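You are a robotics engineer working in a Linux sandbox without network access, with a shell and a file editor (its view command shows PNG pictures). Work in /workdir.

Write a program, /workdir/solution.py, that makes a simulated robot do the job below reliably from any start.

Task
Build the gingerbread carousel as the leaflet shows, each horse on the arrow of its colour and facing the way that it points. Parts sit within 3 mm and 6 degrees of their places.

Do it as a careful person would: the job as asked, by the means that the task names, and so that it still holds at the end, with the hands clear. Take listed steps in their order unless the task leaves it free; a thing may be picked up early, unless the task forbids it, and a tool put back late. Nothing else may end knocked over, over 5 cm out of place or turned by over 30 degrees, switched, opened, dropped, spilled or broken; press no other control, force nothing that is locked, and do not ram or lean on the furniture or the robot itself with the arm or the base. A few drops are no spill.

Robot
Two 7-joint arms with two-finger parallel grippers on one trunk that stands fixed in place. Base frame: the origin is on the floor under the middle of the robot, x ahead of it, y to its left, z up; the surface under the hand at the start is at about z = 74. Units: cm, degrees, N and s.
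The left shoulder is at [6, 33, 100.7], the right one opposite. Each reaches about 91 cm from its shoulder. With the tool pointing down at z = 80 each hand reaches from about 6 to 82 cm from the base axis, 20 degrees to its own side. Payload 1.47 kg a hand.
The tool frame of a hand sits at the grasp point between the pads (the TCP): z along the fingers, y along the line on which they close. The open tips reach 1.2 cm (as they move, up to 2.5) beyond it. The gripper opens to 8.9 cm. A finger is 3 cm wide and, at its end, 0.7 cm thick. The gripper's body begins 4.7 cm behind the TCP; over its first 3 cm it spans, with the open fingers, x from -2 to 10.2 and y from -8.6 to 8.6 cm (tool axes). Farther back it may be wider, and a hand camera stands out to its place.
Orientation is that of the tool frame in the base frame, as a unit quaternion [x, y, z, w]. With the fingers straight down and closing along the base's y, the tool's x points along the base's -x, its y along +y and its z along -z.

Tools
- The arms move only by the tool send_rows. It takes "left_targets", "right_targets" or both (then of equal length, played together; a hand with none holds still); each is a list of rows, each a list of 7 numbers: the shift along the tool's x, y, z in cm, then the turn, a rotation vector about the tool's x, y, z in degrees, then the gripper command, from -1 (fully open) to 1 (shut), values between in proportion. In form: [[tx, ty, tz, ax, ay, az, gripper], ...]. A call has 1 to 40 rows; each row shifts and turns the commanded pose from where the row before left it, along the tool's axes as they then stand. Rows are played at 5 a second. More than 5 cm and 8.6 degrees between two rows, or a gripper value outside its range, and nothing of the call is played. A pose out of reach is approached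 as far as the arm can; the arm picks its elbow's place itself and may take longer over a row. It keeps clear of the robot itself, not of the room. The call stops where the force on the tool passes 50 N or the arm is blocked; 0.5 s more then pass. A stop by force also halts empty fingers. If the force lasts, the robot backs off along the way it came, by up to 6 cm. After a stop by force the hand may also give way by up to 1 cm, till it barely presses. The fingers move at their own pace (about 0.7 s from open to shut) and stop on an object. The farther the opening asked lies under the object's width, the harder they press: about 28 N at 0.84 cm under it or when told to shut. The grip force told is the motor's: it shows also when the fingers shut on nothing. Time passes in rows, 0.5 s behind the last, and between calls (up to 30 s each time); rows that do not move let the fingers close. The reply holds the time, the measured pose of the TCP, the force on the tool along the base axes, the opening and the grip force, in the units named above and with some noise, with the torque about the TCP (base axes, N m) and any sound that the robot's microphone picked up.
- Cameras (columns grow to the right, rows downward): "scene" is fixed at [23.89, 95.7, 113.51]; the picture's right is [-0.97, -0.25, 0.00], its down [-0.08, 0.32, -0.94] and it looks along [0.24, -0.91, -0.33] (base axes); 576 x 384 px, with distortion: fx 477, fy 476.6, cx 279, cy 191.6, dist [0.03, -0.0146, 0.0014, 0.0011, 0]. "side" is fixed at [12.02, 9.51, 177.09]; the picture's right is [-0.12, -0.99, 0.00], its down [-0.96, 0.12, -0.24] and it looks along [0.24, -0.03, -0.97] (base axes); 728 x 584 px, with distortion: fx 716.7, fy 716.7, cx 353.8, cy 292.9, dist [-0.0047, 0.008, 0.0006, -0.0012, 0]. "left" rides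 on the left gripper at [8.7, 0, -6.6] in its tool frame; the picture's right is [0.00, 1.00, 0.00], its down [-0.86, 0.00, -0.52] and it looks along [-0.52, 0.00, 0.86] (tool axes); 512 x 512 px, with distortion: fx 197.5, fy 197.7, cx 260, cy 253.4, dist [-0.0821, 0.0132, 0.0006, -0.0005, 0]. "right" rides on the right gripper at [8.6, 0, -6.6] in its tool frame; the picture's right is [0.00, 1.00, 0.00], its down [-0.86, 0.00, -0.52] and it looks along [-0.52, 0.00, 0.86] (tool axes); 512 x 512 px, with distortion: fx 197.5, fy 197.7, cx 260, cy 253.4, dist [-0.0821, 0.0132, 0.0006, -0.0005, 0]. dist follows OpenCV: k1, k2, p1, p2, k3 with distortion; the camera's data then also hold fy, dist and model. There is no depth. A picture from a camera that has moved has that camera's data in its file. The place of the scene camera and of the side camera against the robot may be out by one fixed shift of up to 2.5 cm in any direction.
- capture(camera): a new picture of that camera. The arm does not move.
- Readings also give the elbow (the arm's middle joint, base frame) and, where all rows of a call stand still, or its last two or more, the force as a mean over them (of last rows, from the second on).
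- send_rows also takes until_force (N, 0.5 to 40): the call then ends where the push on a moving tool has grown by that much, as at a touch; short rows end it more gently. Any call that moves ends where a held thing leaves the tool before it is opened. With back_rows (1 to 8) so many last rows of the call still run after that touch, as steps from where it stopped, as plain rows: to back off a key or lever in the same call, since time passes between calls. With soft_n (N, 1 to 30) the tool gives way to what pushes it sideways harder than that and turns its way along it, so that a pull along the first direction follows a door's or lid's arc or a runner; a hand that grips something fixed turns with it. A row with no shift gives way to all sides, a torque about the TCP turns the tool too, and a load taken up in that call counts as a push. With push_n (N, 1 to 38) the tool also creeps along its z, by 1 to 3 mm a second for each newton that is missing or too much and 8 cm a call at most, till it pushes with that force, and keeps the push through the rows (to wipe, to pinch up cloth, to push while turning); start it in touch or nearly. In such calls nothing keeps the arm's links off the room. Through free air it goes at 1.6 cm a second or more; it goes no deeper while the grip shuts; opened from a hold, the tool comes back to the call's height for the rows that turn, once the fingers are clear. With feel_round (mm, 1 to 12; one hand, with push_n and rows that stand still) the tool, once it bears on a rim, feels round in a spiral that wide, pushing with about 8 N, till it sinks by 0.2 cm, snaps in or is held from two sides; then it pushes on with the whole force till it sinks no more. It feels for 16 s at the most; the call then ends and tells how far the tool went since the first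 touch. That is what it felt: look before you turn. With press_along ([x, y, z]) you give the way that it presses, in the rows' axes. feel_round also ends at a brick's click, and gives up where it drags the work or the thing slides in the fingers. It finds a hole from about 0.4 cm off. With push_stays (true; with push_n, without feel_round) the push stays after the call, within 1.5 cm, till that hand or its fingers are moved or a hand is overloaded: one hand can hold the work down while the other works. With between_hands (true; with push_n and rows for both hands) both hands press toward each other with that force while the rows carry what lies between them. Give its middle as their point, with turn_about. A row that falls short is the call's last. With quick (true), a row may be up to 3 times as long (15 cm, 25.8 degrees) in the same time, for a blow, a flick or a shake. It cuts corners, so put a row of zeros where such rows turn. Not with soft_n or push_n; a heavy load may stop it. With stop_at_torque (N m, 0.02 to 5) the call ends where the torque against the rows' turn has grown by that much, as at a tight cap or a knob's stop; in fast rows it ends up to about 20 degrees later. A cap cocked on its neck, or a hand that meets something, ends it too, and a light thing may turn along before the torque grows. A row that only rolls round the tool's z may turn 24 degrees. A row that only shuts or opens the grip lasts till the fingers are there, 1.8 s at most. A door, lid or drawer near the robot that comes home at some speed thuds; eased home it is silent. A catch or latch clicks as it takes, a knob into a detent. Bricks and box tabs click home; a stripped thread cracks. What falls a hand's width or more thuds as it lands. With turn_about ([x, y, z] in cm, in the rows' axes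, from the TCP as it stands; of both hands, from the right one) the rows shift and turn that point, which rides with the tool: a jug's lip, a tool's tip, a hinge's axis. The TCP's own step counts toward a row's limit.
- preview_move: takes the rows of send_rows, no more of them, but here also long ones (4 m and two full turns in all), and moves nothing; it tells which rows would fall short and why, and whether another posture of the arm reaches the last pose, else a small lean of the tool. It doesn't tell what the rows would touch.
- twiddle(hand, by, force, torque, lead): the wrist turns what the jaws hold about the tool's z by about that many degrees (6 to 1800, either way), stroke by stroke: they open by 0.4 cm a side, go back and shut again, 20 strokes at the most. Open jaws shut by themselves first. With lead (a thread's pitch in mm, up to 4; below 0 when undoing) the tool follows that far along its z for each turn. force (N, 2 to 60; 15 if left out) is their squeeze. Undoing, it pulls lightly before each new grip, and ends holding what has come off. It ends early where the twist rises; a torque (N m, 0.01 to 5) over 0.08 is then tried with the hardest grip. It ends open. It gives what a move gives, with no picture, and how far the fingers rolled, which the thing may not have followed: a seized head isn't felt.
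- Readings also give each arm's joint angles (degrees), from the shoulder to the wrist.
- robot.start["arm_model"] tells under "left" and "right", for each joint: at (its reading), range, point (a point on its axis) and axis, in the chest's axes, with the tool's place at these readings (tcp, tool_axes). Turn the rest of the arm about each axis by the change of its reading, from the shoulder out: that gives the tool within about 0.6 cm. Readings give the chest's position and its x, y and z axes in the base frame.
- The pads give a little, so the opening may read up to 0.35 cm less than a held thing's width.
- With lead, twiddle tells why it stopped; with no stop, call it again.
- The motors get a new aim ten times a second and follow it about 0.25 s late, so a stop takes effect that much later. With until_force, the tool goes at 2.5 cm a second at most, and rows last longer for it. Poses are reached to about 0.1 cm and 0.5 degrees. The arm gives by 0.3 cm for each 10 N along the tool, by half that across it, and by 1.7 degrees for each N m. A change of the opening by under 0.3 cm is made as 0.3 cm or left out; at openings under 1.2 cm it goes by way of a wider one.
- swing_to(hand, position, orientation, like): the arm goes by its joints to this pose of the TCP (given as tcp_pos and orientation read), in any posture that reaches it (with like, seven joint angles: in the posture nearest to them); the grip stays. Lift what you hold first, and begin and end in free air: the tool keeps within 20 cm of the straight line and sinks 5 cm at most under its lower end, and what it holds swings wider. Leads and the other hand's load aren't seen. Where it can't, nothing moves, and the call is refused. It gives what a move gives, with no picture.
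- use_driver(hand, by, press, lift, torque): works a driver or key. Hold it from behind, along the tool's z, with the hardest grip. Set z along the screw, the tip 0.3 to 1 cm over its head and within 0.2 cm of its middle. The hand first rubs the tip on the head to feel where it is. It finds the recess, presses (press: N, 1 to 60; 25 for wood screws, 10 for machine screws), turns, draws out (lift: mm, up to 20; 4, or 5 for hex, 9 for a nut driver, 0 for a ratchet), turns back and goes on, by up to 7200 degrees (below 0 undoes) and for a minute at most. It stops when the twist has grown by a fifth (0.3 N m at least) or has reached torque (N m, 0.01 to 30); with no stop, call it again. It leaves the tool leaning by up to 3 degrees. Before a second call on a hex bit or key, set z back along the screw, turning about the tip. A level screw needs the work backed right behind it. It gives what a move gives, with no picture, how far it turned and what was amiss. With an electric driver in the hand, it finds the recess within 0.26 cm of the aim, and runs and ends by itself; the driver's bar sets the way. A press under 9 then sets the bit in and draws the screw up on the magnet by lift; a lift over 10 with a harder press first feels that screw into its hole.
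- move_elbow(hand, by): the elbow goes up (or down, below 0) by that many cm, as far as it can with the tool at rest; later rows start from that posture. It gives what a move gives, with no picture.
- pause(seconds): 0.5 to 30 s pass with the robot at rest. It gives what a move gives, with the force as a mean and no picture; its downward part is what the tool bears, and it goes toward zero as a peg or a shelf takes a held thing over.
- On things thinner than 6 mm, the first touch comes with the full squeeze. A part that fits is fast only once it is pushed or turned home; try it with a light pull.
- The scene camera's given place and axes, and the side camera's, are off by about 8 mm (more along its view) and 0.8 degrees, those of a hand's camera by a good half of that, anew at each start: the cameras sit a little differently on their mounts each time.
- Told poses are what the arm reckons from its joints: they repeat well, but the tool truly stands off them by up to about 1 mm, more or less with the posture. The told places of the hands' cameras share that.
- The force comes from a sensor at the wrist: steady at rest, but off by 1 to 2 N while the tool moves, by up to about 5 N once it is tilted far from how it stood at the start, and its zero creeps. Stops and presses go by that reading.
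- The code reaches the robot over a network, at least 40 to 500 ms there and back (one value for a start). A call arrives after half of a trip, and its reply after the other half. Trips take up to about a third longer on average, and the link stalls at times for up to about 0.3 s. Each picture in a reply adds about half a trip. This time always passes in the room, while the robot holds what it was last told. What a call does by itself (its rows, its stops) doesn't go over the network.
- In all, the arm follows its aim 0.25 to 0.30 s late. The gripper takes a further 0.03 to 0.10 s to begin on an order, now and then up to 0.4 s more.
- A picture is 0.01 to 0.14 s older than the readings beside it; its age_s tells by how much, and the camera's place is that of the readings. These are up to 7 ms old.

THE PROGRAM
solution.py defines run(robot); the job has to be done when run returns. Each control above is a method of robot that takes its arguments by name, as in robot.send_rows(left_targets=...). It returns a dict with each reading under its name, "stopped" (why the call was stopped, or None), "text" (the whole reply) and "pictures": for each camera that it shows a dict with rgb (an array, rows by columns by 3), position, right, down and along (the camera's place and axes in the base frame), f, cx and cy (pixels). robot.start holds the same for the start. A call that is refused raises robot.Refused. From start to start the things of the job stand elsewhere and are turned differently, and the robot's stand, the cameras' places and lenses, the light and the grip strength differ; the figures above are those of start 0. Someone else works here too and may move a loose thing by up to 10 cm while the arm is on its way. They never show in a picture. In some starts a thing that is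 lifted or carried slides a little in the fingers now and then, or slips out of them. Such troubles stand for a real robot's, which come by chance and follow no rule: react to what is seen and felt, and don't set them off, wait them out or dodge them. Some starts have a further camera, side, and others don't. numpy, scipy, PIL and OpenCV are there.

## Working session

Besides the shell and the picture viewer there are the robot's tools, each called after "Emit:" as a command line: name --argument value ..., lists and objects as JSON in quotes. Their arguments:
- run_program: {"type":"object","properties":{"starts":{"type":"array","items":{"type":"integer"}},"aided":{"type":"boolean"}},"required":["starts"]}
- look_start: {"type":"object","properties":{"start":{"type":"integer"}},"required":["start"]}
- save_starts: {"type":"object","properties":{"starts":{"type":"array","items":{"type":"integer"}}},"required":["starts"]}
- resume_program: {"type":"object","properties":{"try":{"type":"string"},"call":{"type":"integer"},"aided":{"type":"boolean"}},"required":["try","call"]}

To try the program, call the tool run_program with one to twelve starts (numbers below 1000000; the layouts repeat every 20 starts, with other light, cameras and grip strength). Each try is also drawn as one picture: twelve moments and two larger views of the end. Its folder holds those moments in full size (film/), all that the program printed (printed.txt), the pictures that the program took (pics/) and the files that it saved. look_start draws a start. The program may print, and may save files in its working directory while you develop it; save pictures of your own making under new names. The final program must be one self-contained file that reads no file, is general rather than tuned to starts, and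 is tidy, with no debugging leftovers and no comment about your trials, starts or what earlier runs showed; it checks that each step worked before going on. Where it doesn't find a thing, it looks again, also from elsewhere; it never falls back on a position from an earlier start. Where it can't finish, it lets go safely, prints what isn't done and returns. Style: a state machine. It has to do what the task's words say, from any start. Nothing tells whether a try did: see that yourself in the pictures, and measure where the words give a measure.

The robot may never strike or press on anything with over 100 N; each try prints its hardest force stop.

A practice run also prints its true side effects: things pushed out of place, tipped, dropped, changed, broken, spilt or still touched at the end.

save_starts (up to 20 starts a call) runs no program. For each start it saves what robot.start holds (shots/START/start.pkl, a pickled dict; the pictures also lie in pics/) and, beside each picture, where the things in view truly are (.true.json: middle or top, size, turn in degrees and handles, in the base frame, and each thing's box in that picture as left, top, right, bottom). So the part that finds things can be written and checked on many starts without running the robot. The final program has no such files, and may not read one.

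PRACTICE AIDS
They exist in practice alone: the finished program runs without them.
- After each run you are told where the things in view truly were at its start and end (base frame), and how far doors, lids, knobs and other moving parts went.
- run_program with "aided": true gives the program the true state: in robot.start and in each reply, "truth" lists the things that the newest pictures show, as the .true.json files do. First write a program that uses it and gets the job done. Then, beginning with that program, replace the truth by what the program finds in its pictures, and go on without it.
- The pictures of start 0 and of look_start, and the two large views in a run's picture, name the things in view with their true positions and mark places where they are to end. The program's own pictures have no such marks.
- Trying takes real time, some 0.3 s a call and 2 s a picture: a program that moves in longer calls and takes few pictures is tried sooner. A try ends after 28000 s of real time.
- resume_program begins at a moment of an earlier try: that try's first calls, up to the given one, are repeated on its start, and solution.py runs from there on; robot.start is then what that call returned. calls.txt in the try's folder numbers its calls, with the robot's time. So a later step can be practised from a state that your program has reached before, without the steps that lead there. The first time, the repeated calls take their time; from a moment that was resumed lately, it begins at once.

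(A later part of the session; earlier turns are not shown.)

```bash
cd /workdir && cat src/c_vision.py
```

```text
# ------------------------------------------------------------------------------------ vision

# Hue (middle, half width) and the least and greatest saturation of each colour.
COLOURS = {
    'brown': (22, 8, 0.52, 1.1), 'tan': (35, 6, 0.49, 0.8), 'wafer': (34, 6, 0.25, 0.8), 'yellow': (52, 12, 0.40, 1.1),
    'green': (125, 35, 0.27, 1.1), 'blue': (213, 25, 0.30, 1.1), 'purple': (275, 28, 0.25, 1.1),
    'pink': (333, 20, 0.25, 0.66), 'red': (0, 13, 0.40, 1.1), 'white': (0, 360, -1, 0.25),
}


def ramp(values, width):
    return np.clip(0.5 + values / width, 0, 1)


def colour_cast(rgb):
    """The tint that the camera gives to white, from the palest of the picture's bright places."""
    pixels = cv2.resize(rgb[:300], None, fx=0.25, fy=0.25, interpolation=cv2.INTER_AREA).reshape(-1, 3) + 1
    value = pixels.max(1)
    pixels = pixels[(value >= min(np.percentile(value, 40), 200)) & (value < 255)]
    paleness = pixels.min(1) / pixels.max(1)
    pixels = pixels[paleness >= np.percentile(paleness, 75)]
    return np.median(pixels / pixels.mean(1, keepdims=True), axis=0)


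class View:
    """One picture. mount is the camera's true pose against the one that the robot tells."""

    def __init__(self, picture, mount=np.eye(4), offset=(0, 0, 0), cast=None):
        axes = np.c_[picture['right'], picture['down'], picture['along']]
        self.told = pose(np.add(picture['position'], offset), Rotation.from_matrix(axes))
        self.pose = self.told @ mount
        self.focal = np.array([picture['f'], picture.get('fy', picture['f'])])
        self.middle = np.array([picture['cx'], picture['cy']])
        self.distortion = picture.get('dist', np.zeros(5))
        rgb = np.asarray(picture['rgb'], np.float32)
        self.cast = colour_cast(rgb) if cast is None else cast
        self.rgb = (rgb / self.cast * 215 / np.percentile(rgb.max(2), 88)).astype(np.float32)
        self.masks, self.others, self.open_rows = {}, [], len(self.rgb)

    @property
    def eye(self):
        return self.pose[:3, 3]

    def project(self, points):
        local = (points - self.eye) @ self.pose[:3, :3]
        x, y = np.moveaxis(local[..., :2] / np.maximum(local[..., 2:], 1e-3), -1, 0)
        k1, k2, p1, p2, k3 = self.distortion
        r = np.minimum(x * x + y * y, 5.0)
        gain = 1 + r * (k1 + r * (k2 + r * k3))
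        bent = np.stack([x * gain + 2 * p1 * x * y + p2 * (r + 2 * x * x),
                         y * gain + 2 * p2 * x * y + p1 * (r + 2 * y * y)], -1)
        return bent * self.focal + self.middle

    def shows(self, pixels, margin=4):
        return np.all((pixels > margin) & (pixels < np.array(self.rgb.shape[1::-1]) - 1 - margin), -1)

    def mask(self, colour):
        """How well each pixel has the colour, from 0 to 1."""
        if colour not in self.masks:
            hsv = cv2.cvtColor(cv2.GaussianBlur(self.rgb, (0, 0), 0.6) / 255, cv2.COLOR_RGB2HSV)
            hue, saturation, value = np.moveaxis(hsv, -1, 0)
            if colour == 'dark':
                mask = ramp(0.27 - value, 0.2)
            elif colour == 'striped':
                red, green, blue = np.moveaxis(cv2.GaussianBlur(self.rgb, (0, 0), 1.2) + 25, -1, 0)
                mask = ramp(np.log(red * blue / green ** 2) - 0.06, 0.08) * ramp(red / blue - 1.05, 0.1) * ramp(25 - abs(wrap(hue)), 10)
            elif colour == 'candy':
                mask = np.maximum(self.mask('red'), self.mask('white'))
            else:
                middle, half, least, most = COLOURS[colour]
                mask = (ramp(half - abs(wrap(hue - middle)), 0.5 * half) * ramp(saturation - least, 0.12)
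                        * ramp(most - saturation, 0.12) * ramp(value - (0.25 if colour == 'white' else 0.08), 0.08))
            self.masks[colour] = mask.astype(np.float32)
        return self.masks[colour]

    def match(self, colours, pixels):
        """How well pixels[i] (any shape) have colours[i]; 0.5 where the colour is None."""
        result = np.full(pixels.shape[:-1], 0.5)
        for colour in set(colours) - {None}:
            rows = colours == colour
            result[rows] = sample(self.mask(colour), pixels[rows])
        return result


def sample(image, pixels):
    return map_coordinates(image, [pixels[..., 1], pixels[..., 0]], order=1)


def first_hit(model, eye, rays):
    """For each ray, the index of the first piece of the model that it meets (-1: none), and how far."""
    ranges = np.array([piece.ranges(eye, rays) for piece in model] + [np.full(len(rays), 1e6)])
    index = ranges.argmin(0)
    return np.where(index == len(model), -1, index), ranges.min(0)


class Contour:
    """The edges of a model that a view should show, in the model's frame.

    others lists further (model, pose) pairs that may stand in the way.
    """

    def __init__(self, view, model, T, others=(), spacing=1.5):
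        eye = apply(inverse(T), view.eye)
        self.view, self.pixel = view, np.linalg.norm(eye - model[0].centre) / view.focal[0]
        lines = [(i, *piece.outline(eye, spacing * self.pixel)) for i, piece in enumerate(model) if not piece.mute]
        owner = np.concatenate([np.full(len(points), i) for i, points, _ in lines])
        points, outward = (np.vstack([line[k] for line in lines]) for k in (1, 2))
        colours = np.array([piece.colour for piece in model] + ['none'], object)
        depth = np.linalg.norm(points - eye, axis=1)
        inner, _ = first_hit(model, eye, unit(points - 0.7 * self.pixel * outward - eye))
        keep = (inner == owner) & view.shows(view.project(apply(T, points)))
        probes = unit(points + 0.7 * self.pixel * outward - eye)
        outer, outer_depth = first_hit(model, eye, probes)
        keep &= (colours[outer] != colours[owner]) & (outer_depth > depth - 1.0)
        for other, U in [*others, *view.others]:
            for side in (-2, 2):
                rays = unit(apply(inverse(U) @ T, points + side * self.pixel * outward) - apply(inverse(U), view.eye))
                keep &= first_hit(other, apply(inverse(U), view.eye), rays)[1] > depth - 0.3
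        self.points, self.outward, self.colours = points[keep], outward[keep], colours[owner][keep]

    def contrast(self, poses, margin=1.5):
        """For each pose, the sum over the edges of how much more of their colour lies inside than outside."""
        sides = self.points[:, None] + np.array([-1, 1])[:, None] * margin * self.pixel * self.outward[:, None]
        world = np.einsum('nsj,pij->nspi', sides, poses[:, :3, :3]) + poses[:, :3, 3]
        match = self.view.match(self.colours, self.view.project(world))
        return (match[:, 0] - match[:, 1]).sum(0)

    def seek(self, T, reach):
        """Finds the picture's edge near each point, within reach pixels along the normal."""
        view = self.view
        start = view.project(apply(T, self.points))
        tangent = np.cross(self.outward, unit(self.points - apply(inverse(T), view.eye)))
        along = unit(view.project(apply(T, self.points + 0.01 * tangent)) - start)
        self.normal = along[:, ::-1] * [1, -1]
        self.normal *= np.sign(np.sum(self.normal * (view.project(apply(T, self.points + 0.01 * self.outward)) - start), 1))[:, None]
        offsets = span(reach + 2, 0.25)
        line = start[:, None] + offsets[:, None] * self.normal[:, None]
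        strip = line[:, :, None] + np.array([-0.8, 0, 0.8])[:, None] * along[:, None, None]
        rgb = np.stack([sample(view.rgb[..., c], strip) for c in range(3)], -1)
        across = gaussian_filter1d(rgb.mean(2), 2.4, axis=1, order=1, mode='nearest') * 4
        sideways = gaussian_filter1d(rgb[:, :, 2] - rgb[:, :, 0], 2.4, axis=1, mode='nearest') / 1.6
        strength = np.linalg.norm(across, axis=2)
        match = view.match(self.colours, line)
        merit = (strength - np.linalg.norm(sideways, axis=2))[:, 6:-6]
        merit *= (0.3 + match[:, :-12]) * (1.3 - match[:, 12:]) * np.exp(-0.5 * (offsets[6:-6] / (reach + 0.5)) ** 2)
        before, peak, after = strength[:, 5:-7], strength[:, 6:-6], strength[:, 7:-5]
        merit *= (peak >= before) & (peak >= after)
        best = np.arange(len(merit)), merit.argmax(1)
        a, b, c = before[best], peak[best], after[best]
        offset = offsets[6:-6][best[1]] + 0.25 * np.clip((a - c) / (2 * (a - 2 * b + c) - 1e-9), -1, 1)
        self.found = start + offset[:, None] * self.normal
        self.weight = np.clip(merit[best] / 8, 0, 1) * (b > 3)

    def errors(self, T):
        return np.sum((self.view.project(apply(T, self.points)) - self.found) * self.normal, 1)


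class Fit:
    """A pose of a model, refined till its edges lie on those of the views.

    slack says how far (cm, degrees) the truth may lie from the guess, along and about the axes of
    pivot (the model's own if left out); 0 holds a freedom fixed. met is the number of the
    model's edge points that were met, and support their share.
    """
    NOISE, SWELL = 0.6, 0.04    # the scatter of edges (pixels), and how much too fat or thin (cm) a model may be

    def __init__(self, views, model, guess, slack, others=(), pivot=None, reaches=(3, 2, 1.5)):
        pivot = guess if pivot is None else pivot
        slack, change, rest = np.r_[slack, self.SWELL], np.zeros(7), inverse(pivot) @ guess
        free = np.flatnonzero(slack)
        for reach in reaches:
            contours = [Contour(view, model, pivot @ step(change[:6]) @ rest, others) for view in views]
            for contour in contours:
                contour.seek(pivot @ step(change[:6]) @ rest, reach)
            weight = np.concatenate([contour.weight for contour in contours])

            def errors(x):
                return np.concatenate([contour.errors(pivot @ step(x[:6]) @ rest) + x[6] / contour.pixel for contour in contours])

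            for scale in (reach / 2, reach / 3, reach / 4, reach / 4):
                error = errors(change)
                slope = np.array([errors(change + 0.01 * np.eye(7)[k]) - error for k in free]).T / 0.01
                trust = weight / (1 + (error / scale) ** 2) / self.NOISE ** 2
                information = slope.T @ (slope * trust[:, None]) + np.diag(slack[free] ** -2)
                change[free] -= np.linalg.solve(information, slope.T @ (trust * error) + change[free] / slack[free] ** 2)
        self.pose, self.change, self.contours, self.count = pivot @ step(change[:6]) @ rest, change, contours, len(weight)
        self.spread = np.linalg.inv(information)[:-1, :-1]
        self.met = float(np.sum(np.sqrt(weight) * (abs(errors(change)) < 0.8)))
        self.support = self.met / max(self.count, 12)


def best_pose(views, model, guess, changes, others=(), pivot=None, margin=1.5):
    """Of the changes to guess, the one whose outline best parts the model's colours, and its score (1 at most)."""
    pivot = guess if pivot is None else pivot
    moves = np.tile(np.eye(4), (len(changes), 1, 1))
    moves[:, :3, :3], moves[:, :3, 3] = Rotation.from_rotvec(changes[:, 3:], degrees=True).as_matrix(), changes[:, :3]
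    poses = pivot @ moves @ inverse(pivot) @ guess
    contours = [Contour(view, model, guess, others, spacing=2.5) for view in views]
    scores = sum(contour.contrast(poses, margin) for contour in contours)
    return poses[scores.argmax()], float(scores.max() / max(10, sum(len(contour.points) for contour in contours)))


def level_changes(reach, pitch, yaws=(0,)):
    return lattice(span(reach, pitch), span(reach, pitch), [0], [0], [0], yaws)


GRID_X, GRID_Y = np.arange(12, 80, 0.4), np.arange(-70, 70, 0.4)


def likely_places(views, marks, height, spacing):
    """Places on the table, best first, where the views show a thing's marks.

    A mark is (colour, height over the thing's origin, radius of a ring, share of it in that colour);
    a share below 0 counts against the place.
    """
    total, seen = 0, 0
    for view in views:
        score, inside = 0, True
        for colour, z, radius, share in marks:
            pixels = view.project(lattice(GRID_X, GRID_Y, [height + z])).reshape(len(GRID_X), len(GRID_Y), 2)
            ring = abs(np.hypot(*np.meshgrid(*[span(radius + 0.8, 0.4)] * 2)) - radius) < 0.25 + 0.11 * radius
            score += np.minimum(cv2.filter2D(sample(view.mask(colour), pixels), -1, ring / ring.sum()) / share, 1.5)
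            inside &= view.shows(pixels) & (pixels[..., 1] < view.open_rows)
        total, seen = total + inside * np.minimum(score / sum(mark[3] > 0 for mark in marks), 1.2), seen + inside
    score = cv2.GaussianBlur(total / (seen + 0.3), (0, 0), 0.7)
    places = []
    while score.max() > 0.25 and len(places) < 14:
        i, j = np.unravel_index(score.argmax(), score.shape)
        places.append(np.array([GRID_X[i], GRID_Y[j], height]))
        score[np.hypot(GRID_X[:, None] - GRID_X[i], GRID_Y - GRID_Y[j]) < spacing] = 0
    return places


class Clue:
    """Where a view shows some colours, apart from the known (model, pose) pairs. The first colour is the telling one."""

    def __init__(self, view, colours, known):
        cover = np.zeros(view.rgb.shape[:2], np.uint8)
        for model, T in known:
            for piece in model:
                if piece.radius < 8:
                    corners = np.clip(view.project(apply(T, piece.points)), -3000, 3000).astype(np.int32)
                    cv2.fillConvexPoly(cover, cv2.convexHull(corners), 1)
        cover[int(view.open_rows):] = 1
        self.view, self.clear = view, 1 - cv2.dilate(cover, np.ones((5, 5))).astype(np.float32)
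        self.masks = [view.mask(colour) * self.clear for colour in colours]

    def at(self, image, points):
        """The image's values where the view shows these points; 0 outside it."""
        column, row = np.moveaxis(np.clip(self.view.project(points) + 1.5, 0, np.add(image.shape[::-1], 1)).astype(int), -1, 0)
        return np.pad(image, 1)[row, column]


def blobs(clues, points, size):
    """Of the points, those at which the views agree on a patch of the telling colour of about this size, best first."""
    total = seen = 0
    for clue in clues:
        width = size * clue.view.focal[0] / (clue.view.eye[2] - points[:, 2].min()) / 3
        patch = cv2.GaussianBlur(clue.masks[0], (0, 0), width) - cv2.GaussianBlur(clue.masks[0], (0, 0), 4 * width)
        total, seen = total + clue.at(np.sqrt(np.maximum(patch, 0)), points), seen + clue.at(clue.clear, points)
    score, places = total / (seen + 0.7), []
    while score.max() > 0.2 and len(places) < 5:
        places.append(points[score.argmax()])
        score[np.linalg.norm(points[:, :2] - places[-1][:2], axis=1) < 3] = 0
    return places


def tumbled_poses(clues, samples, place, floor):
    """Poses, best first, that put a thing's sample points (an array for each colour) where the views show their colours.

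    Many poses near the place climb side by side, so that rival poses survive.
    """
    random, middle = np.random.default_rng(0), samples[0].mean(0)
    images = [[cv2.GaussianBlur(mask + 0.4 * (1 - clue.clear), (0, 0), 1) - 0.4 for mask in clue.masks] for clue in clues]

    def score(turns, places):
        total = 0
        for k, group in enumerate(samples):
            points = np.einsum('nij,kj->nki', turns.as_matrix(), group - middle) + places[:, None]
            total += np.mean([clue.at(image[k], points).mean(1) for clue, image in zip(clues, images)], axis=0) / (1 + k)
            total -= 0.2 * np.maximum(floor - points[..., 2].min(1), 0)
        return total

    turns, places = Rotation.random(8000, random), place + random.normal(0, 0.5, (8000, 3))
    best = np.argsort(-score(turns, places))[:150]
    for width in np.geomspace(1, 0.06, 16):
        kept, noise = np.repeat(best, 12), random.normal(0, width, (len(best) * 12, 6))
        noise[::12] = 0
        turns, places = Rotation.from_rotvec(0.25 * noise[:, 3:]) * turns[kept], places[kept] + 0.6 * noise[:, :3]
        scores = score(turns, places)
        best = 12 * np.arange(len(best)) + scores.reshape(-1, 12).argmax(1)
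    return [pose(places[k], turns[k]) @ pose(-middle) for k in best[np.argsort(-scores[best])]]


def arrow_ring(view, place):
    """How far (cm) the arrows round a place are from an even ring, the base's pose, and their colours in order.

    The base's x axis runs through the first hole after the green arrow.
    """
    ground = lattice(span(10, 0.2), span(10, 0.2), [0])
    ground = place + ground[np.linalg.norm(ground, axis=1) < 10]
    weights = np.array([sample(view.mask(colour), view.project(ground)) > 0.7 for colour in ARROW_COLOURS])
    if weights.sum(1).min() < 40:
        return np.inf, None, None
    spots = np.array([np.median(ground[weight], axis=0) for weight in weights])
    centre = spots.mean(0)
    angles = np.degrees(np.arctan2(*(spots - centre).T[1::-1]))
    order = np.argsort((angles - angles[ARROW_COLOURS.index('green')] - 1) % 360)
    offsets = angles[order] - 72 * np.arange(5) - 40
    base = upright(centre, offsets[0] + wrap(offsets - offsets[0]).mean())
    misses = [np.linalg.norm(apply(base @ slot, (0.45, 0, 0)) - spot) for slot, spot in zip(SLOTS, spots[order])]
    return np.mean(misses), base, [ARROW_COLOURS[k] for k in order]


def calibrate(views, base):
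    """The camera's mount and the base's pose that explain where each view sees the base.

    Each view comes with the base's pose as fitted in that view alone.
    """
    def errors(x):
        mount, T = step(x[:6]), upright(x[6:9], x[9])
        rows = [x[:6] / [0.5, 0.5, 0.5, 0.5, 0.5, 0.5]]
        for view, fit in views:
            seen = view.told @ mount @ inverse(view.pose) @ fit.pose
            spread = fit.spread + np.diag([0.03] * 3 + [0.06] * 3) ** 2
            rows.append(np.linalg.solve(np.linalg.cholesky(spread), unstep(inverse(seen) @ T)))
        return np.concatenate(rows)

    result = least_squares(errors, np.r_[np.zeros(6), base[:3, 3], yaw_of(base)], loss='soft_l1', f_scale=2.0)
    return step(result.x[:6]), upright(result.x[6:9], result.x[9]), np.sqrt(np.mean(result.fun[6:] ** 2))
```

```bash
cd /workdir && cat src/d_motion.py; sed -n 1,330p src/e_job.py
```

```text
# ------------------------------------------------------------------------------------ motion

FULL_OPENING = 8.9
CAMERA = np.array([8.7, 0, -6.6])       # in the tool frame
WRIST = 24.7                            # how far the wrist lies behind the TCP


# A grip: the opening on the way down, the thing's greatest and least width, how much less is asked, and the least force.
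Jaws = namedtuple('Jaws', 'clear widest narrowest under force')


class Mishap(Exception):
    """The job can't be finished."""


def lowest_tip(tool, opening):
    """The height of the fingertips' lowest edge."""
    return apply(tool, box((-1.5, 1.5), [0], [finger_reach(opening)]))[:, 2].min()


def corner_grip(place, yaw, lean, jaws):
    """The tool's pose with the fingertips as low as place and the pads beside it; if it leans, their lower corners."""
    tool = pointing_down((0, 0, 0), yaw, lean)
    pad = apply(tool, (np.clip(lean / 30, -1, 1), 0, finger_reach(jaws.widest) - 0.5))
    return shifted(tool, np.subtract(place, (*pad[:2], lowest_tip(tool, jaws.widest))))


def hand_clearance(tool, opening, points):
    """The least gap between points and the room that the hand sweeps as it comes down to this pose."""
    tip, half, leans = finger_reach(opening), opening / 2, tilt_of(tool) > 1
    blocks = [(-1.55, 1.55, half + 0.75, tip), (-1, 1, half + 1.5, tip - 0.8), (-1.4, 1.4, half + 3.3, tip - 4.2),
              (-1.4, 1.4, 5.8 + 0.32 * opening, tip - 5.3), (-3, 3.5, 5.9, -4.7), (-6, 6, 6, -7.3), (3, 10.6, 2.6, -5.8),
              (-9, 9, 9, -20)]
    points = points[np.linalg.norm(points[:, :2] - apply(tool, (0, 0, -12))[:2], axis=1) < (24 if leans else 13)]
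    x, y, z = apply(inverse(tool), np.vstack([points - (0, 0, up) for up in range(0, 14 if leans else 1, 2)])).T
    return min(np.max([back - x, x - front, abs(y) - side, z - low], axis=0).min(initial=9) for back, front, side, low in blocks)


def joint_chain(model, angles):
    """The elbow's place and the tool's pose, in the chest's frame, at these joint angles."""
    axes = unit(np.array(model['axis'], float))
    turns = Rotation.from_rotvec(axes * (np.asarray(angles) - model['at'])[:, None], degrees=True).as_matrix()
    R, shift, joints = np.eye(3), np.zeros(3), []
    for point, joint_turn in zip(np.array(model['point'], float), turns):
        joints.append(R @ point + shift)
        shift, R = shift + R @ (point - joint_turn @ point), R @ joint_turn
    return joints[3], R @ model['tcp'] + shift, R @ np.array(model['tool_axes']).T


class Arm:
    """One arm with its gripper and camera. readings is shared by both arms."""

    def __init__(self, robot, side, readings):
        self.robot, self.side, self.readings = robot, side, readings
        self.sign = 1 if side == 'left' else -1
        self.model = robot.start['arm_model'][side]
        self.chest = np.array(readings['chest position'], float)
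        self.shoulder = pose(self.chest + self.model['point'][1])
        self.asked = FULL_OPENING
        self.forget()

    def forget(self):
        """Goes back to the told poses of the TCP and the camera."""
        self.mount, self.cast = np.eye(4), None
        self.offset, self.eye_offset = np.zeros(3), np.zeros(3)     # what the told places of the TCP and the camera lack
        self.aim = self.tool

    @property
    def tool(self):
        return pose(self.readings[self.side + '_tcp_pos'] + self.offset, Rotation.from_quat(self.readings[self.side + '_orientation']))

    @property
    def opening(self):
        return self.readings[self.side + '_opening']

    @property
    def squeeze(self):
        return self.readings[self.side + '_grip_force']

    @property
    def force(self):
        return np.array(self.readings[self.side + '_force'])

    def heading(self, T):
        offset = T[:2, 3] - self.shoulder[:2, 3]
        return np.degrees(np.arctan2(offset[1], offset[0]))

    def note(self, reply):
        """Keeps a reply's readings. True if its move ran to the end."""
        self.readings.update(reply)
        if 'heard: crash' in reply['text']:
            raise Mishap('something broke')
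        miss = unstep(inverse(self.aim) @ self.tool)
        if reply['stopped'] or np.linalg.norm(miss[:3]) > 0.6 or np.linalg.norm(miss[3:]) > 2.5:
            self.aim = self.tool
            return False
        return True

    def posture(self, goal):
        """Joint angles for the pose, with the elbow up and no farther out than the shoulder."""
        heading = self.heading(goal)
        usual = np.array([-self.sign * heading, 0, 0, 115, 0, 65, -self.sign * np.clip(wrap(heading - yaw_of(goal)), -165, 165)])
        low, high = np.array(self.model['range'], float).T + [[3], [-3]]
        low[0], high[0] = -85, 85

        def errors(angles):
            elbow, place, axes = joint_chain(self.model, angles)
            twist = Rotation.from_matrix(goal[:3, :3].T @ axes).as_rotvec()
            outward = max(0, self.sign * (elbow[1] - self.model['point'][1][1]) + 3) if self.side == 'right' else 0
            return np.r_[place + self.chest - goal[:3, 3], 30 * twist, 0.002 * (angles - usual)[[0, 2]], 0.15 * outward]

        return least_squares(errors, np.clip(usual, low + 1, high - 1), bounds=(low, high)).x

    def reaches(self, goal):
        """Whether the joints have a posture for the pose, also somewhat higher up."""
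        for T in (goal, raised(goal, 12)):
            _, place, axes = joint_chain(self.model, self.posture(T))
            if np.linalg.norm(place + self.chest - T[:3, 3]) > 0.3 or abs(axes - T[:3, :3]).max() > 0.02:
                return False
        return True

    def within_reach(self, T):
        """T, or the nearest place at its height that the wrist reaches."""
        *way, up = apply(T, (0, 0, -WRIST)) - self.shoulder[:3, 3]
        reach, farthest = np.hypot(*way), 7.6 + np.sqrt(max(63 ** 2 - up ** 2, 0))
        return shifted(T, np.array([*way, 0]) * (np.clip(reach, 22, farthest) / reach - 1))

    def level_way(self, start, goal, pace):
        """Legs from start to goal on which the wrist turns the way that keeps it within its range."""
        first, last = (self.heading(T) + wrap(yaw_of(T) - self.heading(T)) for T in (start, goal))
        middle = pointing_down((start[:3, 3] + goal[:3, 3]) / 2, (first + last) / 2, (pitch_of(start) + pitch_of(goal)) / 2)
        return [(middle, pace), (goal, pace)]

    def swing(self, goal):
        """Goes through free air, by the joints if the robot finds a way."""
        try:
            reply = self.robot.swing_to(hand=self.side, position=(goal[:3, 3] - self.offset).tolist(), like=self.posture(goal).tolist(),
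                                        orientation=Rotation.from_matrix(goal[:3, :3]).as_quat().tolist())
        except self.robot.Refused:
            return self.move(*self.level_way(self.aim, goal, 3))
        self.aim = goal
        return self.note(reply)

    def move(self, *legs, **guards):
        """Goes along straight lines and settles; each leg is a (pose, cm per row) pair. True if nothing stopped it."""
        rows, jaws = [], 1 - 2 * self.asked / FULL_OPENING
        for goal, pace in legs:
            start = self.aim
            shift, twist = goal[:3, 3] - start[:3, 3], unstep(inverse(start) @ goal)[3:]
            count = int(np.ceil(max(np.linalg.norm(shift) / pace, np.linalg.norm(twist) / 8, 1)))
            for k in range(count):
                axes = (start @ step(np.r_[0, 0, 0, twist * k / count]))[:3, :3]
                rows.append([*(axes.T @ shift / count), *(twist / count), jaws])
            self.aim = goal
        return self.send(rows + [[0] * 6 + [jaws]], **guards)

    def send(self, rows, **guards):
        for first in range(0, len(rows), 40):
            reply = self.robot.send_rows(**{self.side + '_targets': np.array(rows[first:first + 40]).tolist()}, **guards)
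            if reply['stopped']:
                break
        return self.note(reply)

    def grip(self, *openings):
        """Takes the jaws to these openings, one after the other."""
        self.asked = openings[-1]
        self.send([[0] * 6 + [1 - 2 * opening / FULL_OPENING] for opening in openings])

    def pinch(self, jaws):
        """Shuts lightly on a brittle thing. False if nothing is there.

        The jaws press hard once they are asked for a millimetre less than a rigid thing's width. Short
        of that their force varies from one shutting to the next, so they try till it is enough.
        """
        width = jaws.widest
        self.grip(width + 0.02)
        for attempt in range(12):
            if self.squeeze >= jaws.force * (1 if attempt < 8 else 0.6):
                return True
            if self.squeeze > 0.6:
                width = max(width, self.opening - 0.03)
            else:
                width = max(jaws.narrowest, min(width, self.opening + 0.01))
            self.grip(width + 0.5, width - jaws.under)
        return False

    def look(self):
        view = View(self.robot.capture(camera=self.side)['pictures'][self.side], self.mount, self.eye_offset, self.cast)
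        view.tool, view.open_rows = self.tool, 0.6 * len(view.rgb)
        view.others = [(hand_model(self.opening), view.tool)]
        return view

    def adopt(self, views, mount, shift):
        """Takes on a calibration, and makes the told places of the TCP agree with those of the camera."""
        terms = np.vstack([np.c_[view.tool[:3, :3], np.eye(3)] for view in views] + [np.c_[np.zeros((3, 3)), 0.3 * np.eye(3)]])
        gaps = np.concatenate([view.told[:3, 3] - view.tool[:3, 3] for view in views] + [np.zeros(3)])
        self.mount, self.cast = mount, np.median([view.cast for view in views], axis=0)
        self.eye_offset, self.offset = shift, shift + np.linalg.lstsq(terms, gaps, rcond=None)[0][3:]
        self.aim = shifted(self.aim, self.offset)

    def lower(self, goal, pace, force):
        """Goes down to goal under a force guard. False if something holds the tool back.

        The guard may also trip in free air, so one stop that leaves no load behind doesn't count.
        """
        unloaded, height = self.force[2], np.inf
        while True:
            arrived = self.move((goal, pace), until_force=force)
            if self.force[2] - unloaded > 0.7 * force:
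                return False
            if arrived or self.tool[2, 3] < goal[2, 3] + 0.12:
                return True
            if height - self.tool[2, 3] < 0.15:
                return False
            height = self.tool[2, 3]
# ------------------------------------------------------------------------ the kinds of parts

BASE_HEIGHT = 78.4      # first guess at the base's top; the calibration measures it
BOARD = -3.0            # the board's top, from the base's top
LEANS = -55, 35         # how far a hand may lean with its fingertips on the board


class Kind:
    """What is known of one kind of part. Heights count from its origin, which is at its bottom."""
    waits = BOARD       # the height of its origin at the start, from the base's top
    racked = 0          # how deep it stands in its rack
    host = None         # the kind that it goes onto, if not the base
    sinks = 1.6         # how far it goes down from the first touch of its seat
    floor = 1.7         # the height of what lies under the fingertips when it is seated
    symmetry = 0        # the turn that leaves it the same; 0 if it is round
    sway = 14           # how far it may pivot between the pads
    soft = False        # whether it gives in the grip
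    waist = 0.9         # the height at which it is gripped when it has fallen over
    girth = 0.4         # half its thickness there
    edge_jaws = None    # the grip across its edges, if it is flat
    rights = 3          # the tilt from which it rights itself on the board; None if it can't stand there

    def __init__(self, name, model, marks, hold, jaws, mate, **traits):
        self.name, self.model, self.marks, self.jaws = name, model, marks, jaws
        self.hold = hold                    # the height of the TCP in the grip
        self.mate = mate                    # the radius of what fits its seat
        self.plain = self.fine = model      # for the search, and for close views
        self.__dict__.update(traits)
        self.points = np.vstack([piece.points for piece in model])
        self.height = self.points[:, 2].max()
        self.radius = np.hypot(*self.points[:, :2].T).max()
        self.flat = self.edge_jaws is not None
        self.tips = hold - finger_reach(jaws.widest)
        self.colours = list(dict.fromkeys([marks[0][0]] + [piece.colour for piece in self.plain if piece.colour == 'brown']))

    def grip_pose(self, T, yaw, lean):
        """The tool's pose in the grip on a part that stands at T."""
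        tool = corner_grip((*T[:2, 3], T[2, 3] + self.tips), yaw, lean, self.jaws)
        return T @ inverse(upright(T[:3, 3], yaw_of(T))) @ tool


def horse_kind(colour):
    return Kind(colour + ' horse', horse_model(colour), [(colour, 4.3, 0, 0.8), (colour, 4.7, 0.8, 0.3)],
                5.6, Jaws(2.0, 0.9, 0.9, 0.085, 2), 1.5,
                waits=-2.4, racked=1.2, symmetry=360, edge_jaws=Jaws(4.4, 3.05, 2.7, 0.085, 2))


KINDS = {kind.name: kind for kind in (
    Kind('column', COLUMN, [('wafer', z, 0.8, 0.9) for z in (1, 3, 5, 7)] + [('tan', 9.6, 0.8, 0.9), ('wafer', 0, 3, -0.3)],
         8.8, Jaws(5.0, 3.6, 3.5, 0.085, 2), 1.8, plain=PLAIN_COLUMN, waist=5.2, girth=1.8, rights=10),
    Kind('stick', STICK, [('striped', z, radius, share) for z in range(3, 12) for radius, share in ((0, 0.9), (1.6, -1))],
         10.0, Jaws(2.2, 1.0, 1.0, 0.215, 3), 0.5,
         waits=-1.6, racked=1.6, plain=PLAIN_STICK, fine=STRIPED_STICK, waist=7.5, girth=0.5),
    Kind('roof', ROOF, [('brown', 0.8, 4.5, 0.8), ('brown', 0.8, 7, 0.8), ('white', 0, 11.5, 0.8)],
         3.3, Jaws(5.4, 4.02, 3.95, 0.18, 2.8), 7.8, sinks=2.0, floor=0.85, symmetry=72, soft=True, plain=PLAIN_ROOF, girth=8),
    Kind('gumdrop', GUMDROP, [('green', 0.8, 0.4, 0.9), ('green', 1.6, 0, 0.9)],
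         2.75, Jaws(3.5, 2.24, 2.08, 0.085, 1.6), 0.55, host='stick', sinks=1.2, floor=0.1, sway=0, girth=1.1, rights=35),
    Kind('cone', CONE, [('tan', 1, 1.6, 0.9), ('tan', 3, 0.8, 0.9), ('tan', 5, 0, 0.9)],
         2.5, Jaws(6.5, 5.22, 4.95, 0.085, 2), 2.05, host='roof', floor=0.15, sway=18, waist=1.2, girth=2.3, rights=35),
    Kind('star', STAR, [('yellow', 3.6, 0, 0.9), ('yellow', 3.9, 0.5, 0.6)],
         5.5, Jaws(2.0, 0.8, 0.8, 0.085, 2), 0.26, host='cone', waits=-1.6, racked=1.7, symmetry=180, sway=0,
         waist=4.1, rights=None, edge_jaws=Jaws(4.6, 3.3, 2.7, 0.085, 2)))}
BASE_MARKS = [(colour, 0, 6.4, 0.05) for colour in ARROW_COLOURS] + [('brown', 0, 3.4, 0.8)]


class Part:
    """One part. seat is its place in the base's frame, and pose is where it was seen to wait (None: unknown).

    Once it has strayed, last is the place where it was last known to be.
    """

    def __init__(self, kind, seat):
        self.kind, self.seat, self.pose, self.last, self.placed, self.tries = kind, seat, None, None, False, 0


def slack(level, height, tilt=0, yaw=3):
    return level, level, height, tilt, tilt, yaw


def rack_shape(kind, place):
    """The top of the rack round a part that waits at this place, as a list of (model, pose) pairs."""
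    return [([Solid(None, disc(2.2, -0.5, kind.racked, sides=8))], pose(place))] if kind.racked else []


def recognise(views, kind, place):
    """The best pose of a standing part of this kind near a place, and how sure it is (1 at most)."""
    best, rack = (None, -1), rack_shape(kind, place)
    for yaw in np.arange(0, kind.symmetry or 1, 15 if kind.flat else 6):
        found = best_pose(views, kind.plain, upright(place, yaw), level_changes(0.9, 0.3), rack, margin=2)
        best = max(best, found, key=lambda entry: entry[1])
    if best[1] < 0.3:
        return best[0], 0
    fit = Fit(views, kind.model, best[0], slack(0.3, 0.02), rack)
    return fit.pose, best[1] * fit.support


def recognise_tumbled(clues, kind, place, floor, others):
    """The best fit of a part of this kind near a place, whichever way it lies."""
    samples, fits, tried = [inner_points(kind.plain, colour) for colour in kind.colours], [], []
    axes = slice(0 if kind.symmetry else 2, 3)
    for T in tumbled_poses(clues, samples, place, floor):
        if len(tried) < 6 and all(abs(T - U)[:3, axes].max() > 0.4 for U in tried):
            tried.append(T)
            fits.append(Fit([clue.view for clue in clues], kind.model, T, slack(0.4, 0.4, 8, 8), others,
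                            T @ pose((0, 0, kind.height / 2)), reaches=(4, 3, 2, 1.5)))
    return max(fits, key=lambda fit: fit.met * fit.support)


def with_spin(views, kind, T, others):
    """T, spun about its axis so that a stick's stripes agree with the views."""
    if kind.fine is kind.model:
        return T
    trials = [best_pose(views, kind.fine, T @ turn('z', yaw), level_changes(0, 1), others) for yaw in range(0, 180, 12)]
    return max(trials, key=lambda trial: trial[1])[0]


def nearest_views(views, place, count=3):
    return sorted((view for view in views if view.shows(view.project(place), 25)),
                  key=lambda view: np.linalg.norm(view.eye - place))[:count]


# ----------------------------------------------------------------------------------- the job

BASE_OUTLINE = np.vstack([disc(10.8, BOARD, -2.5)] + [lathe([(radius, 0)]) for radius in (2.5, 5, 7.5, 9.5)])
LEAFLET = np.array([(14.6 + 0.58 * up, y, up - 4) for up in range(0, 28, 3) for y in range(-18, 25, 3)])
BOARD_PLACES = lattice(np.arange(-17, 9, 2.5), span(40, 2.5), [BOARD])
TABLE_ROOM = lattice(np.arange(-23, 14, 0.5), span(48, 0.5), np.arange(BOARD - 0.8, 15, 0.6))


class Job:
    """The state machine: each state is a method that returns the next one."""

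    def __init__(self, robot):
        self.robot, readings = robot, dict(robot.start)
        self.arms = [Arm(robot, 'right', readings), Arm(robot, 'left', readings)]
        self.views = [View(picture) for picture in robot.start['pictures'].values()]
        self.parts, self.racks, self.parked, self.starts = [], [], set(), 0
        self.board = self.base = self.base_model = None     # the base's pose at first and now, and its model
        self.arm = self.part = self.jaws = None             # what is in use
        self.pick_yaw = self.place_yaw = self.lean = None   # the hand's turn at the part and at its seat, and its lean
        self.pick = self.put = None                         # the tool's pose at the grip, and where a fallen part is set down
        self.grasp = self.seat = None                       # the held part's pose in the tool frame, and its seat as seen
        self.misses = 0

    def run(self):
        state = self.find_base
        while state:
            try:
                state = state()
            except (Mishap, self.robot.Refused) as reason:
                print('Stopped:', reason)
                state = self.give_up if state not in (self.give_up, self.finish) else None

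    # ---- what is where

    def known(self, but=None, base=None):
        """Every part of known place but one, with its pose."""
        base = self.base if base is None else base
        return [(part, base @ part.seat if part.placed else part.pose) for part in self.parts
                if part is not but and (part.placed or part.pose is not None)]

    def shapes(self, but=None, base=None):
        """What may hide a part, as (model, pose) pairs."""
        racks = [shape for kind, place in self.racks for shape in rack_shape(kind, place)]
        return [(part.kind.model, T) for part, T in self.known(but, base)] + racks

    def obstacles(self, but=None):
        racks = [place + lattice(span(2, 1), span(2.5, 1.25), [kind.racked]) for kind, place in self.racks]
        return np.vstack([apply(self.base, BASE_OUTLINE)] + [apply(T, part.kind.points) for part, T in self.known(but)] + racks)

    def surroundings(self):
        """What the hand has to keep clear of while it works on the present part."""
        return np.vstack([self.obstacles(but=self.part), apply(self.board, LEAFLET)])

    def nearest(self, name):
        """The part of this name whose seat is nearest to that of the present part."""
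        return min((part for part in self.parts if part.kind.name == name), key=lambda part: apart(part.seat, self.part.seat))

    def is_vacant(self, T):
        taken = [(self.base, 10.5)] + [(U, 10 if part.kind.name == 'roof' else 1.6) for part, U in self.known()]
        return all(apart(T, U) > radius for U, radius in taken)

    def spot(self, views):
        """Gives every waiting part of unknown place the best place at which the views show one of its kind."""
        wanted = [part for part in self.parts if part.pose is None and part.last is None and not part.placed]
        for kind in sorted(dict.fromkeys(part.kind for part in wanted), key=lambda kind: -kind.radius):
            places = likely_places(views, kind.marks, self.base[2, 3] + kind.waits, max(2.2, kind.radius))
            found = [recognise(nearest_views(views, place), kind, place) for place in places
                     if nearest_views(views, place) and self.is_vacant(pose(place))]
            found = [T for T, sureness in sorted(found, key=lambda entry: -entry[1]) if sureness > 0.2]
            found = [T for k, T in enumerate(found) if self.is_vacant(T) and all(apart(T, U) > 1.5 for U in found[:k])]
            parts = [part for part in wanted if part.kind is kind]
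            for part, T in zip(parts, sorted(found[:len(parts)], key=lambda T: apart(T, self.base))):
                part.pose = T
                if kind.racked and not part.tries:
                    self.racks.append((kind, T[:3, 3]))

    def hunt(self, views, near=None):
        """The present part's pose, however it stands or lies, anywhere or near a place. None if the views don't show it."""
        kind, others = self.part.kind, [(self.base_model[:1], self.base)] + self.shapes(but=self.part)
        known = [(self.base_model, self.base)] + [(part.kind.model, T) for part, T in self.known(but=self.part)]
        clues = {view: Clue(view, kind.colours, known) for view in views}
        room = apply(self.board, TABLE_ROOM)
        room = room if near is None else room[np.linalg.norm(room - near, axis=1) < 4]
        best = None
        for place in blobs(clues.values(), room, max(2 * kind.girth, 1.5)):
            nearest = [clues[view] for view in nearest_views(views, place, 4)]
            if len(nearest) > 1:
                fit = recognise_tumbled(nearest, kind, place, self.board[2, 3] + BOARD - 1.4, others)
                if fit.support > 0.4 and (best is None or fit.support > best.support):
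                    best = fit
            if best and best.support > 0.6:
                break
        return best and best.pose

    def refine(self, view, part):
        """Measures a standing part near where it was seen. None if it isn't there."""
        kind, others = part.kind, self.shapes(but=part)
        fit = Fit([view], kind.model, part.pose, slack(0.3, 0.02), others)
        if fit.support < 0.7:
            T, _ = best_pose([view], kind.model, part.pose, level_changes(0.6, 0.15, span(6, 3) if kind.symmetry else [0]), others)
            fit = max(fit, Fit([view], kind.model, T, slack(0.3, 0.02), others), key=lambda fit: fit.support)
        return fit.pose if fit.support > 0.4 else None

    def carousel_in(self, view, reaches=(0.45,)):
        """The base's pose as this view shows it, by the roof once that is on. None if it isn't there."""
        roof = self.nearest('roof')
        model, seat = (ROOF, roof.seat) if roof.placed else (self.base_model, np.eye(4))
        others = self.shapes(but=roof if roof.placed else None)
        for reach in reaches:
            T, _ = best_pose([view], model, self.base @ seat, level_changes(reach, 0.15 if reach < 1 else 0.25), others)
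            fit = Fit([view], model, T, (0.3, 0.3, 0.15, 0.3, 0.3, 0.7), others)
            if fit.support > 0.5:
                return fit.pose @ inverse(seat)
        return None

    def seat_in(self, view):
        """Where the present part's origin is to end, as this view shows it. None if the carousel isn't there."""
        base = self.carousel_in(view, (0.45, 11))
        if base is None:
            return None
        self.base = upright((*base[:2, 3], self.base[2, 3]), yaw_of(base))
        seat = base @ self.part.seat
        if self.part.kind.host:
            host = self.nearest(self.part.kind.host)
            T = Fit([view], host.kind.model, base @ host.seat, slack(0.15, 0.02, yaw=0.5), self.shapes(host, base)).pose
            seat = upright((*T[:2, 3], seat[2, 3]), yaw_of(seat))
        return seat

    def is_seated(self, view):
        """Whether the view shows the present part in its seat."""
        part, kind = self.part, self.part.kind
        base = self.base if kind.name == 'roof' else self.carousel_in(view)
        if base is None:
            return False
        others = [(self.base_model[:1], base)] + self.shapes(part, base)
        fit = Fit([view], kind.fine, base @ part.seat, slack(0.1, 0.2, 1, 2), others)
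        seat = inverse(base) @ fit.pose
        if (fit.support < 0.5 or apart(seat, part.seat) > 0.27 or not -0.35 < seat[2, 3] - part.seat[2, 3] < 0.25
                or np.linalg.norm(fit.change[3:6]) > 4.5):
            return False
        if kind.name in ('roof', 'cone'):
            part.seat = upright((*seat[:2, 3], part.seat[2, 3]), yaw_of(seat))
        return True

    # ---- getting about

    def free_height(self):
        """The TCP's height from which an empty hand may swing anywhere."""
        return max(self.obstacles()[:, 2].max(), self.base[2, 3] + 10) + 7.5

    def rise(self, arm):
        if arm.aim[2, 3] < self.free_height() - 0.5:
            arm.move((arm.within_reach(at_height(arm.aim, self.free_height())), 3))

    def park(self, arm):
        if arm not in self.parked:
            self.rise(arm)
            y = arm.sign * max(28 if arm.side == 'right' else 45, arm.sign * self.base[1, 3] + 42)
            arm.swing(pointing_down((35, y, self.base[2, 3] + 30), 0))
            self.parked.add(arm)

    def use(self, arm):
        """Gives the room over the table to one arm."""
        self.park(self.arms[1 - self.arms.index(arm)])
        self.parked.discard(arm)
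        self.arm = arm

    def travel(self, goal):
        """Takes the empty hand to goal's place and turn, at a height clear of everything."""
        self.rise(self.arm)
        self.arm.swing(self.arm.within_reach(at_height(goal, max(goal[2, 3], self.free_height()))))

    def overview(self, turn_of_hand):
        """Two pictures of the working arm's side of the table."""
        views = []
        for ahead, aside in ((-13, 18), (-1, 30)):
            self.travel(pointing_down(self.board[:3, 3] + (ahead, self.arm.sign * aside, 24), turn_of_hand))
            views.append(self.arm.look())
        return views

    def views_round(self, place, height):
        """Pictures of a place from three sides, with the TCP at least this high over it and clear of everything."""
        self.use(min(self.arms, key=lambda arm: abs(apart(pose(place), arm.shoulder) - 45) - 5 * (arm is self.arm)))
        arm, points, views = self.arm, self.surroundings(), []
        for yaw in (-120, 0, 120):
            station = arm.within_reach(pointing_down(place + (0, 0, height), arm.heading(pose(place)) + yaw))
            while hand_clearance(station, arm.opening, points) < 1.5 and station[2, 3] < self.free_height():
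                station = arm.within_reach(raised(station, 1.5))
            self.travel(station)
            if arm.aim[2, 3] > station[2, 3] + 0.5:
                arm.move((station, 2))
            views.append(arm.look())
        return views

    def cost(self, arm, tool, jaws, points):
        """How awkward a pose of the tool is, by the room round the hand, the wrist's turn and the arm's reach."""
        wrist = tool @ pose((0, 0, -WRIST))
        twist, reach = abs(wrap(yaw_of(tool) - arm.heading(wrist))), apart(wrist, arm.shoulder)
        points = points[points[:, 2] > lowest_tip(tool, jaws.widest) - 0.05]
        return (20 * max(0, 1.0 - hand_clearance(tool, jaws.clear, points)) + twist / 300 + max(0, twist - 150) / 4
                + max(0, reach - 58) / 3 + max(0, 26 - reach) / 3 + reach / 100 + 0.15 * (arm is not self.arm)
                + 3 * max(0, self.board[1, 3] - 48 - wrist[1, 3]))

    # ---- getting ready

    def find_base(self):
        """Finds the base in the pictures at hand, else in new ones."""
        self.starts += 1
        if self.starts > 4:
```

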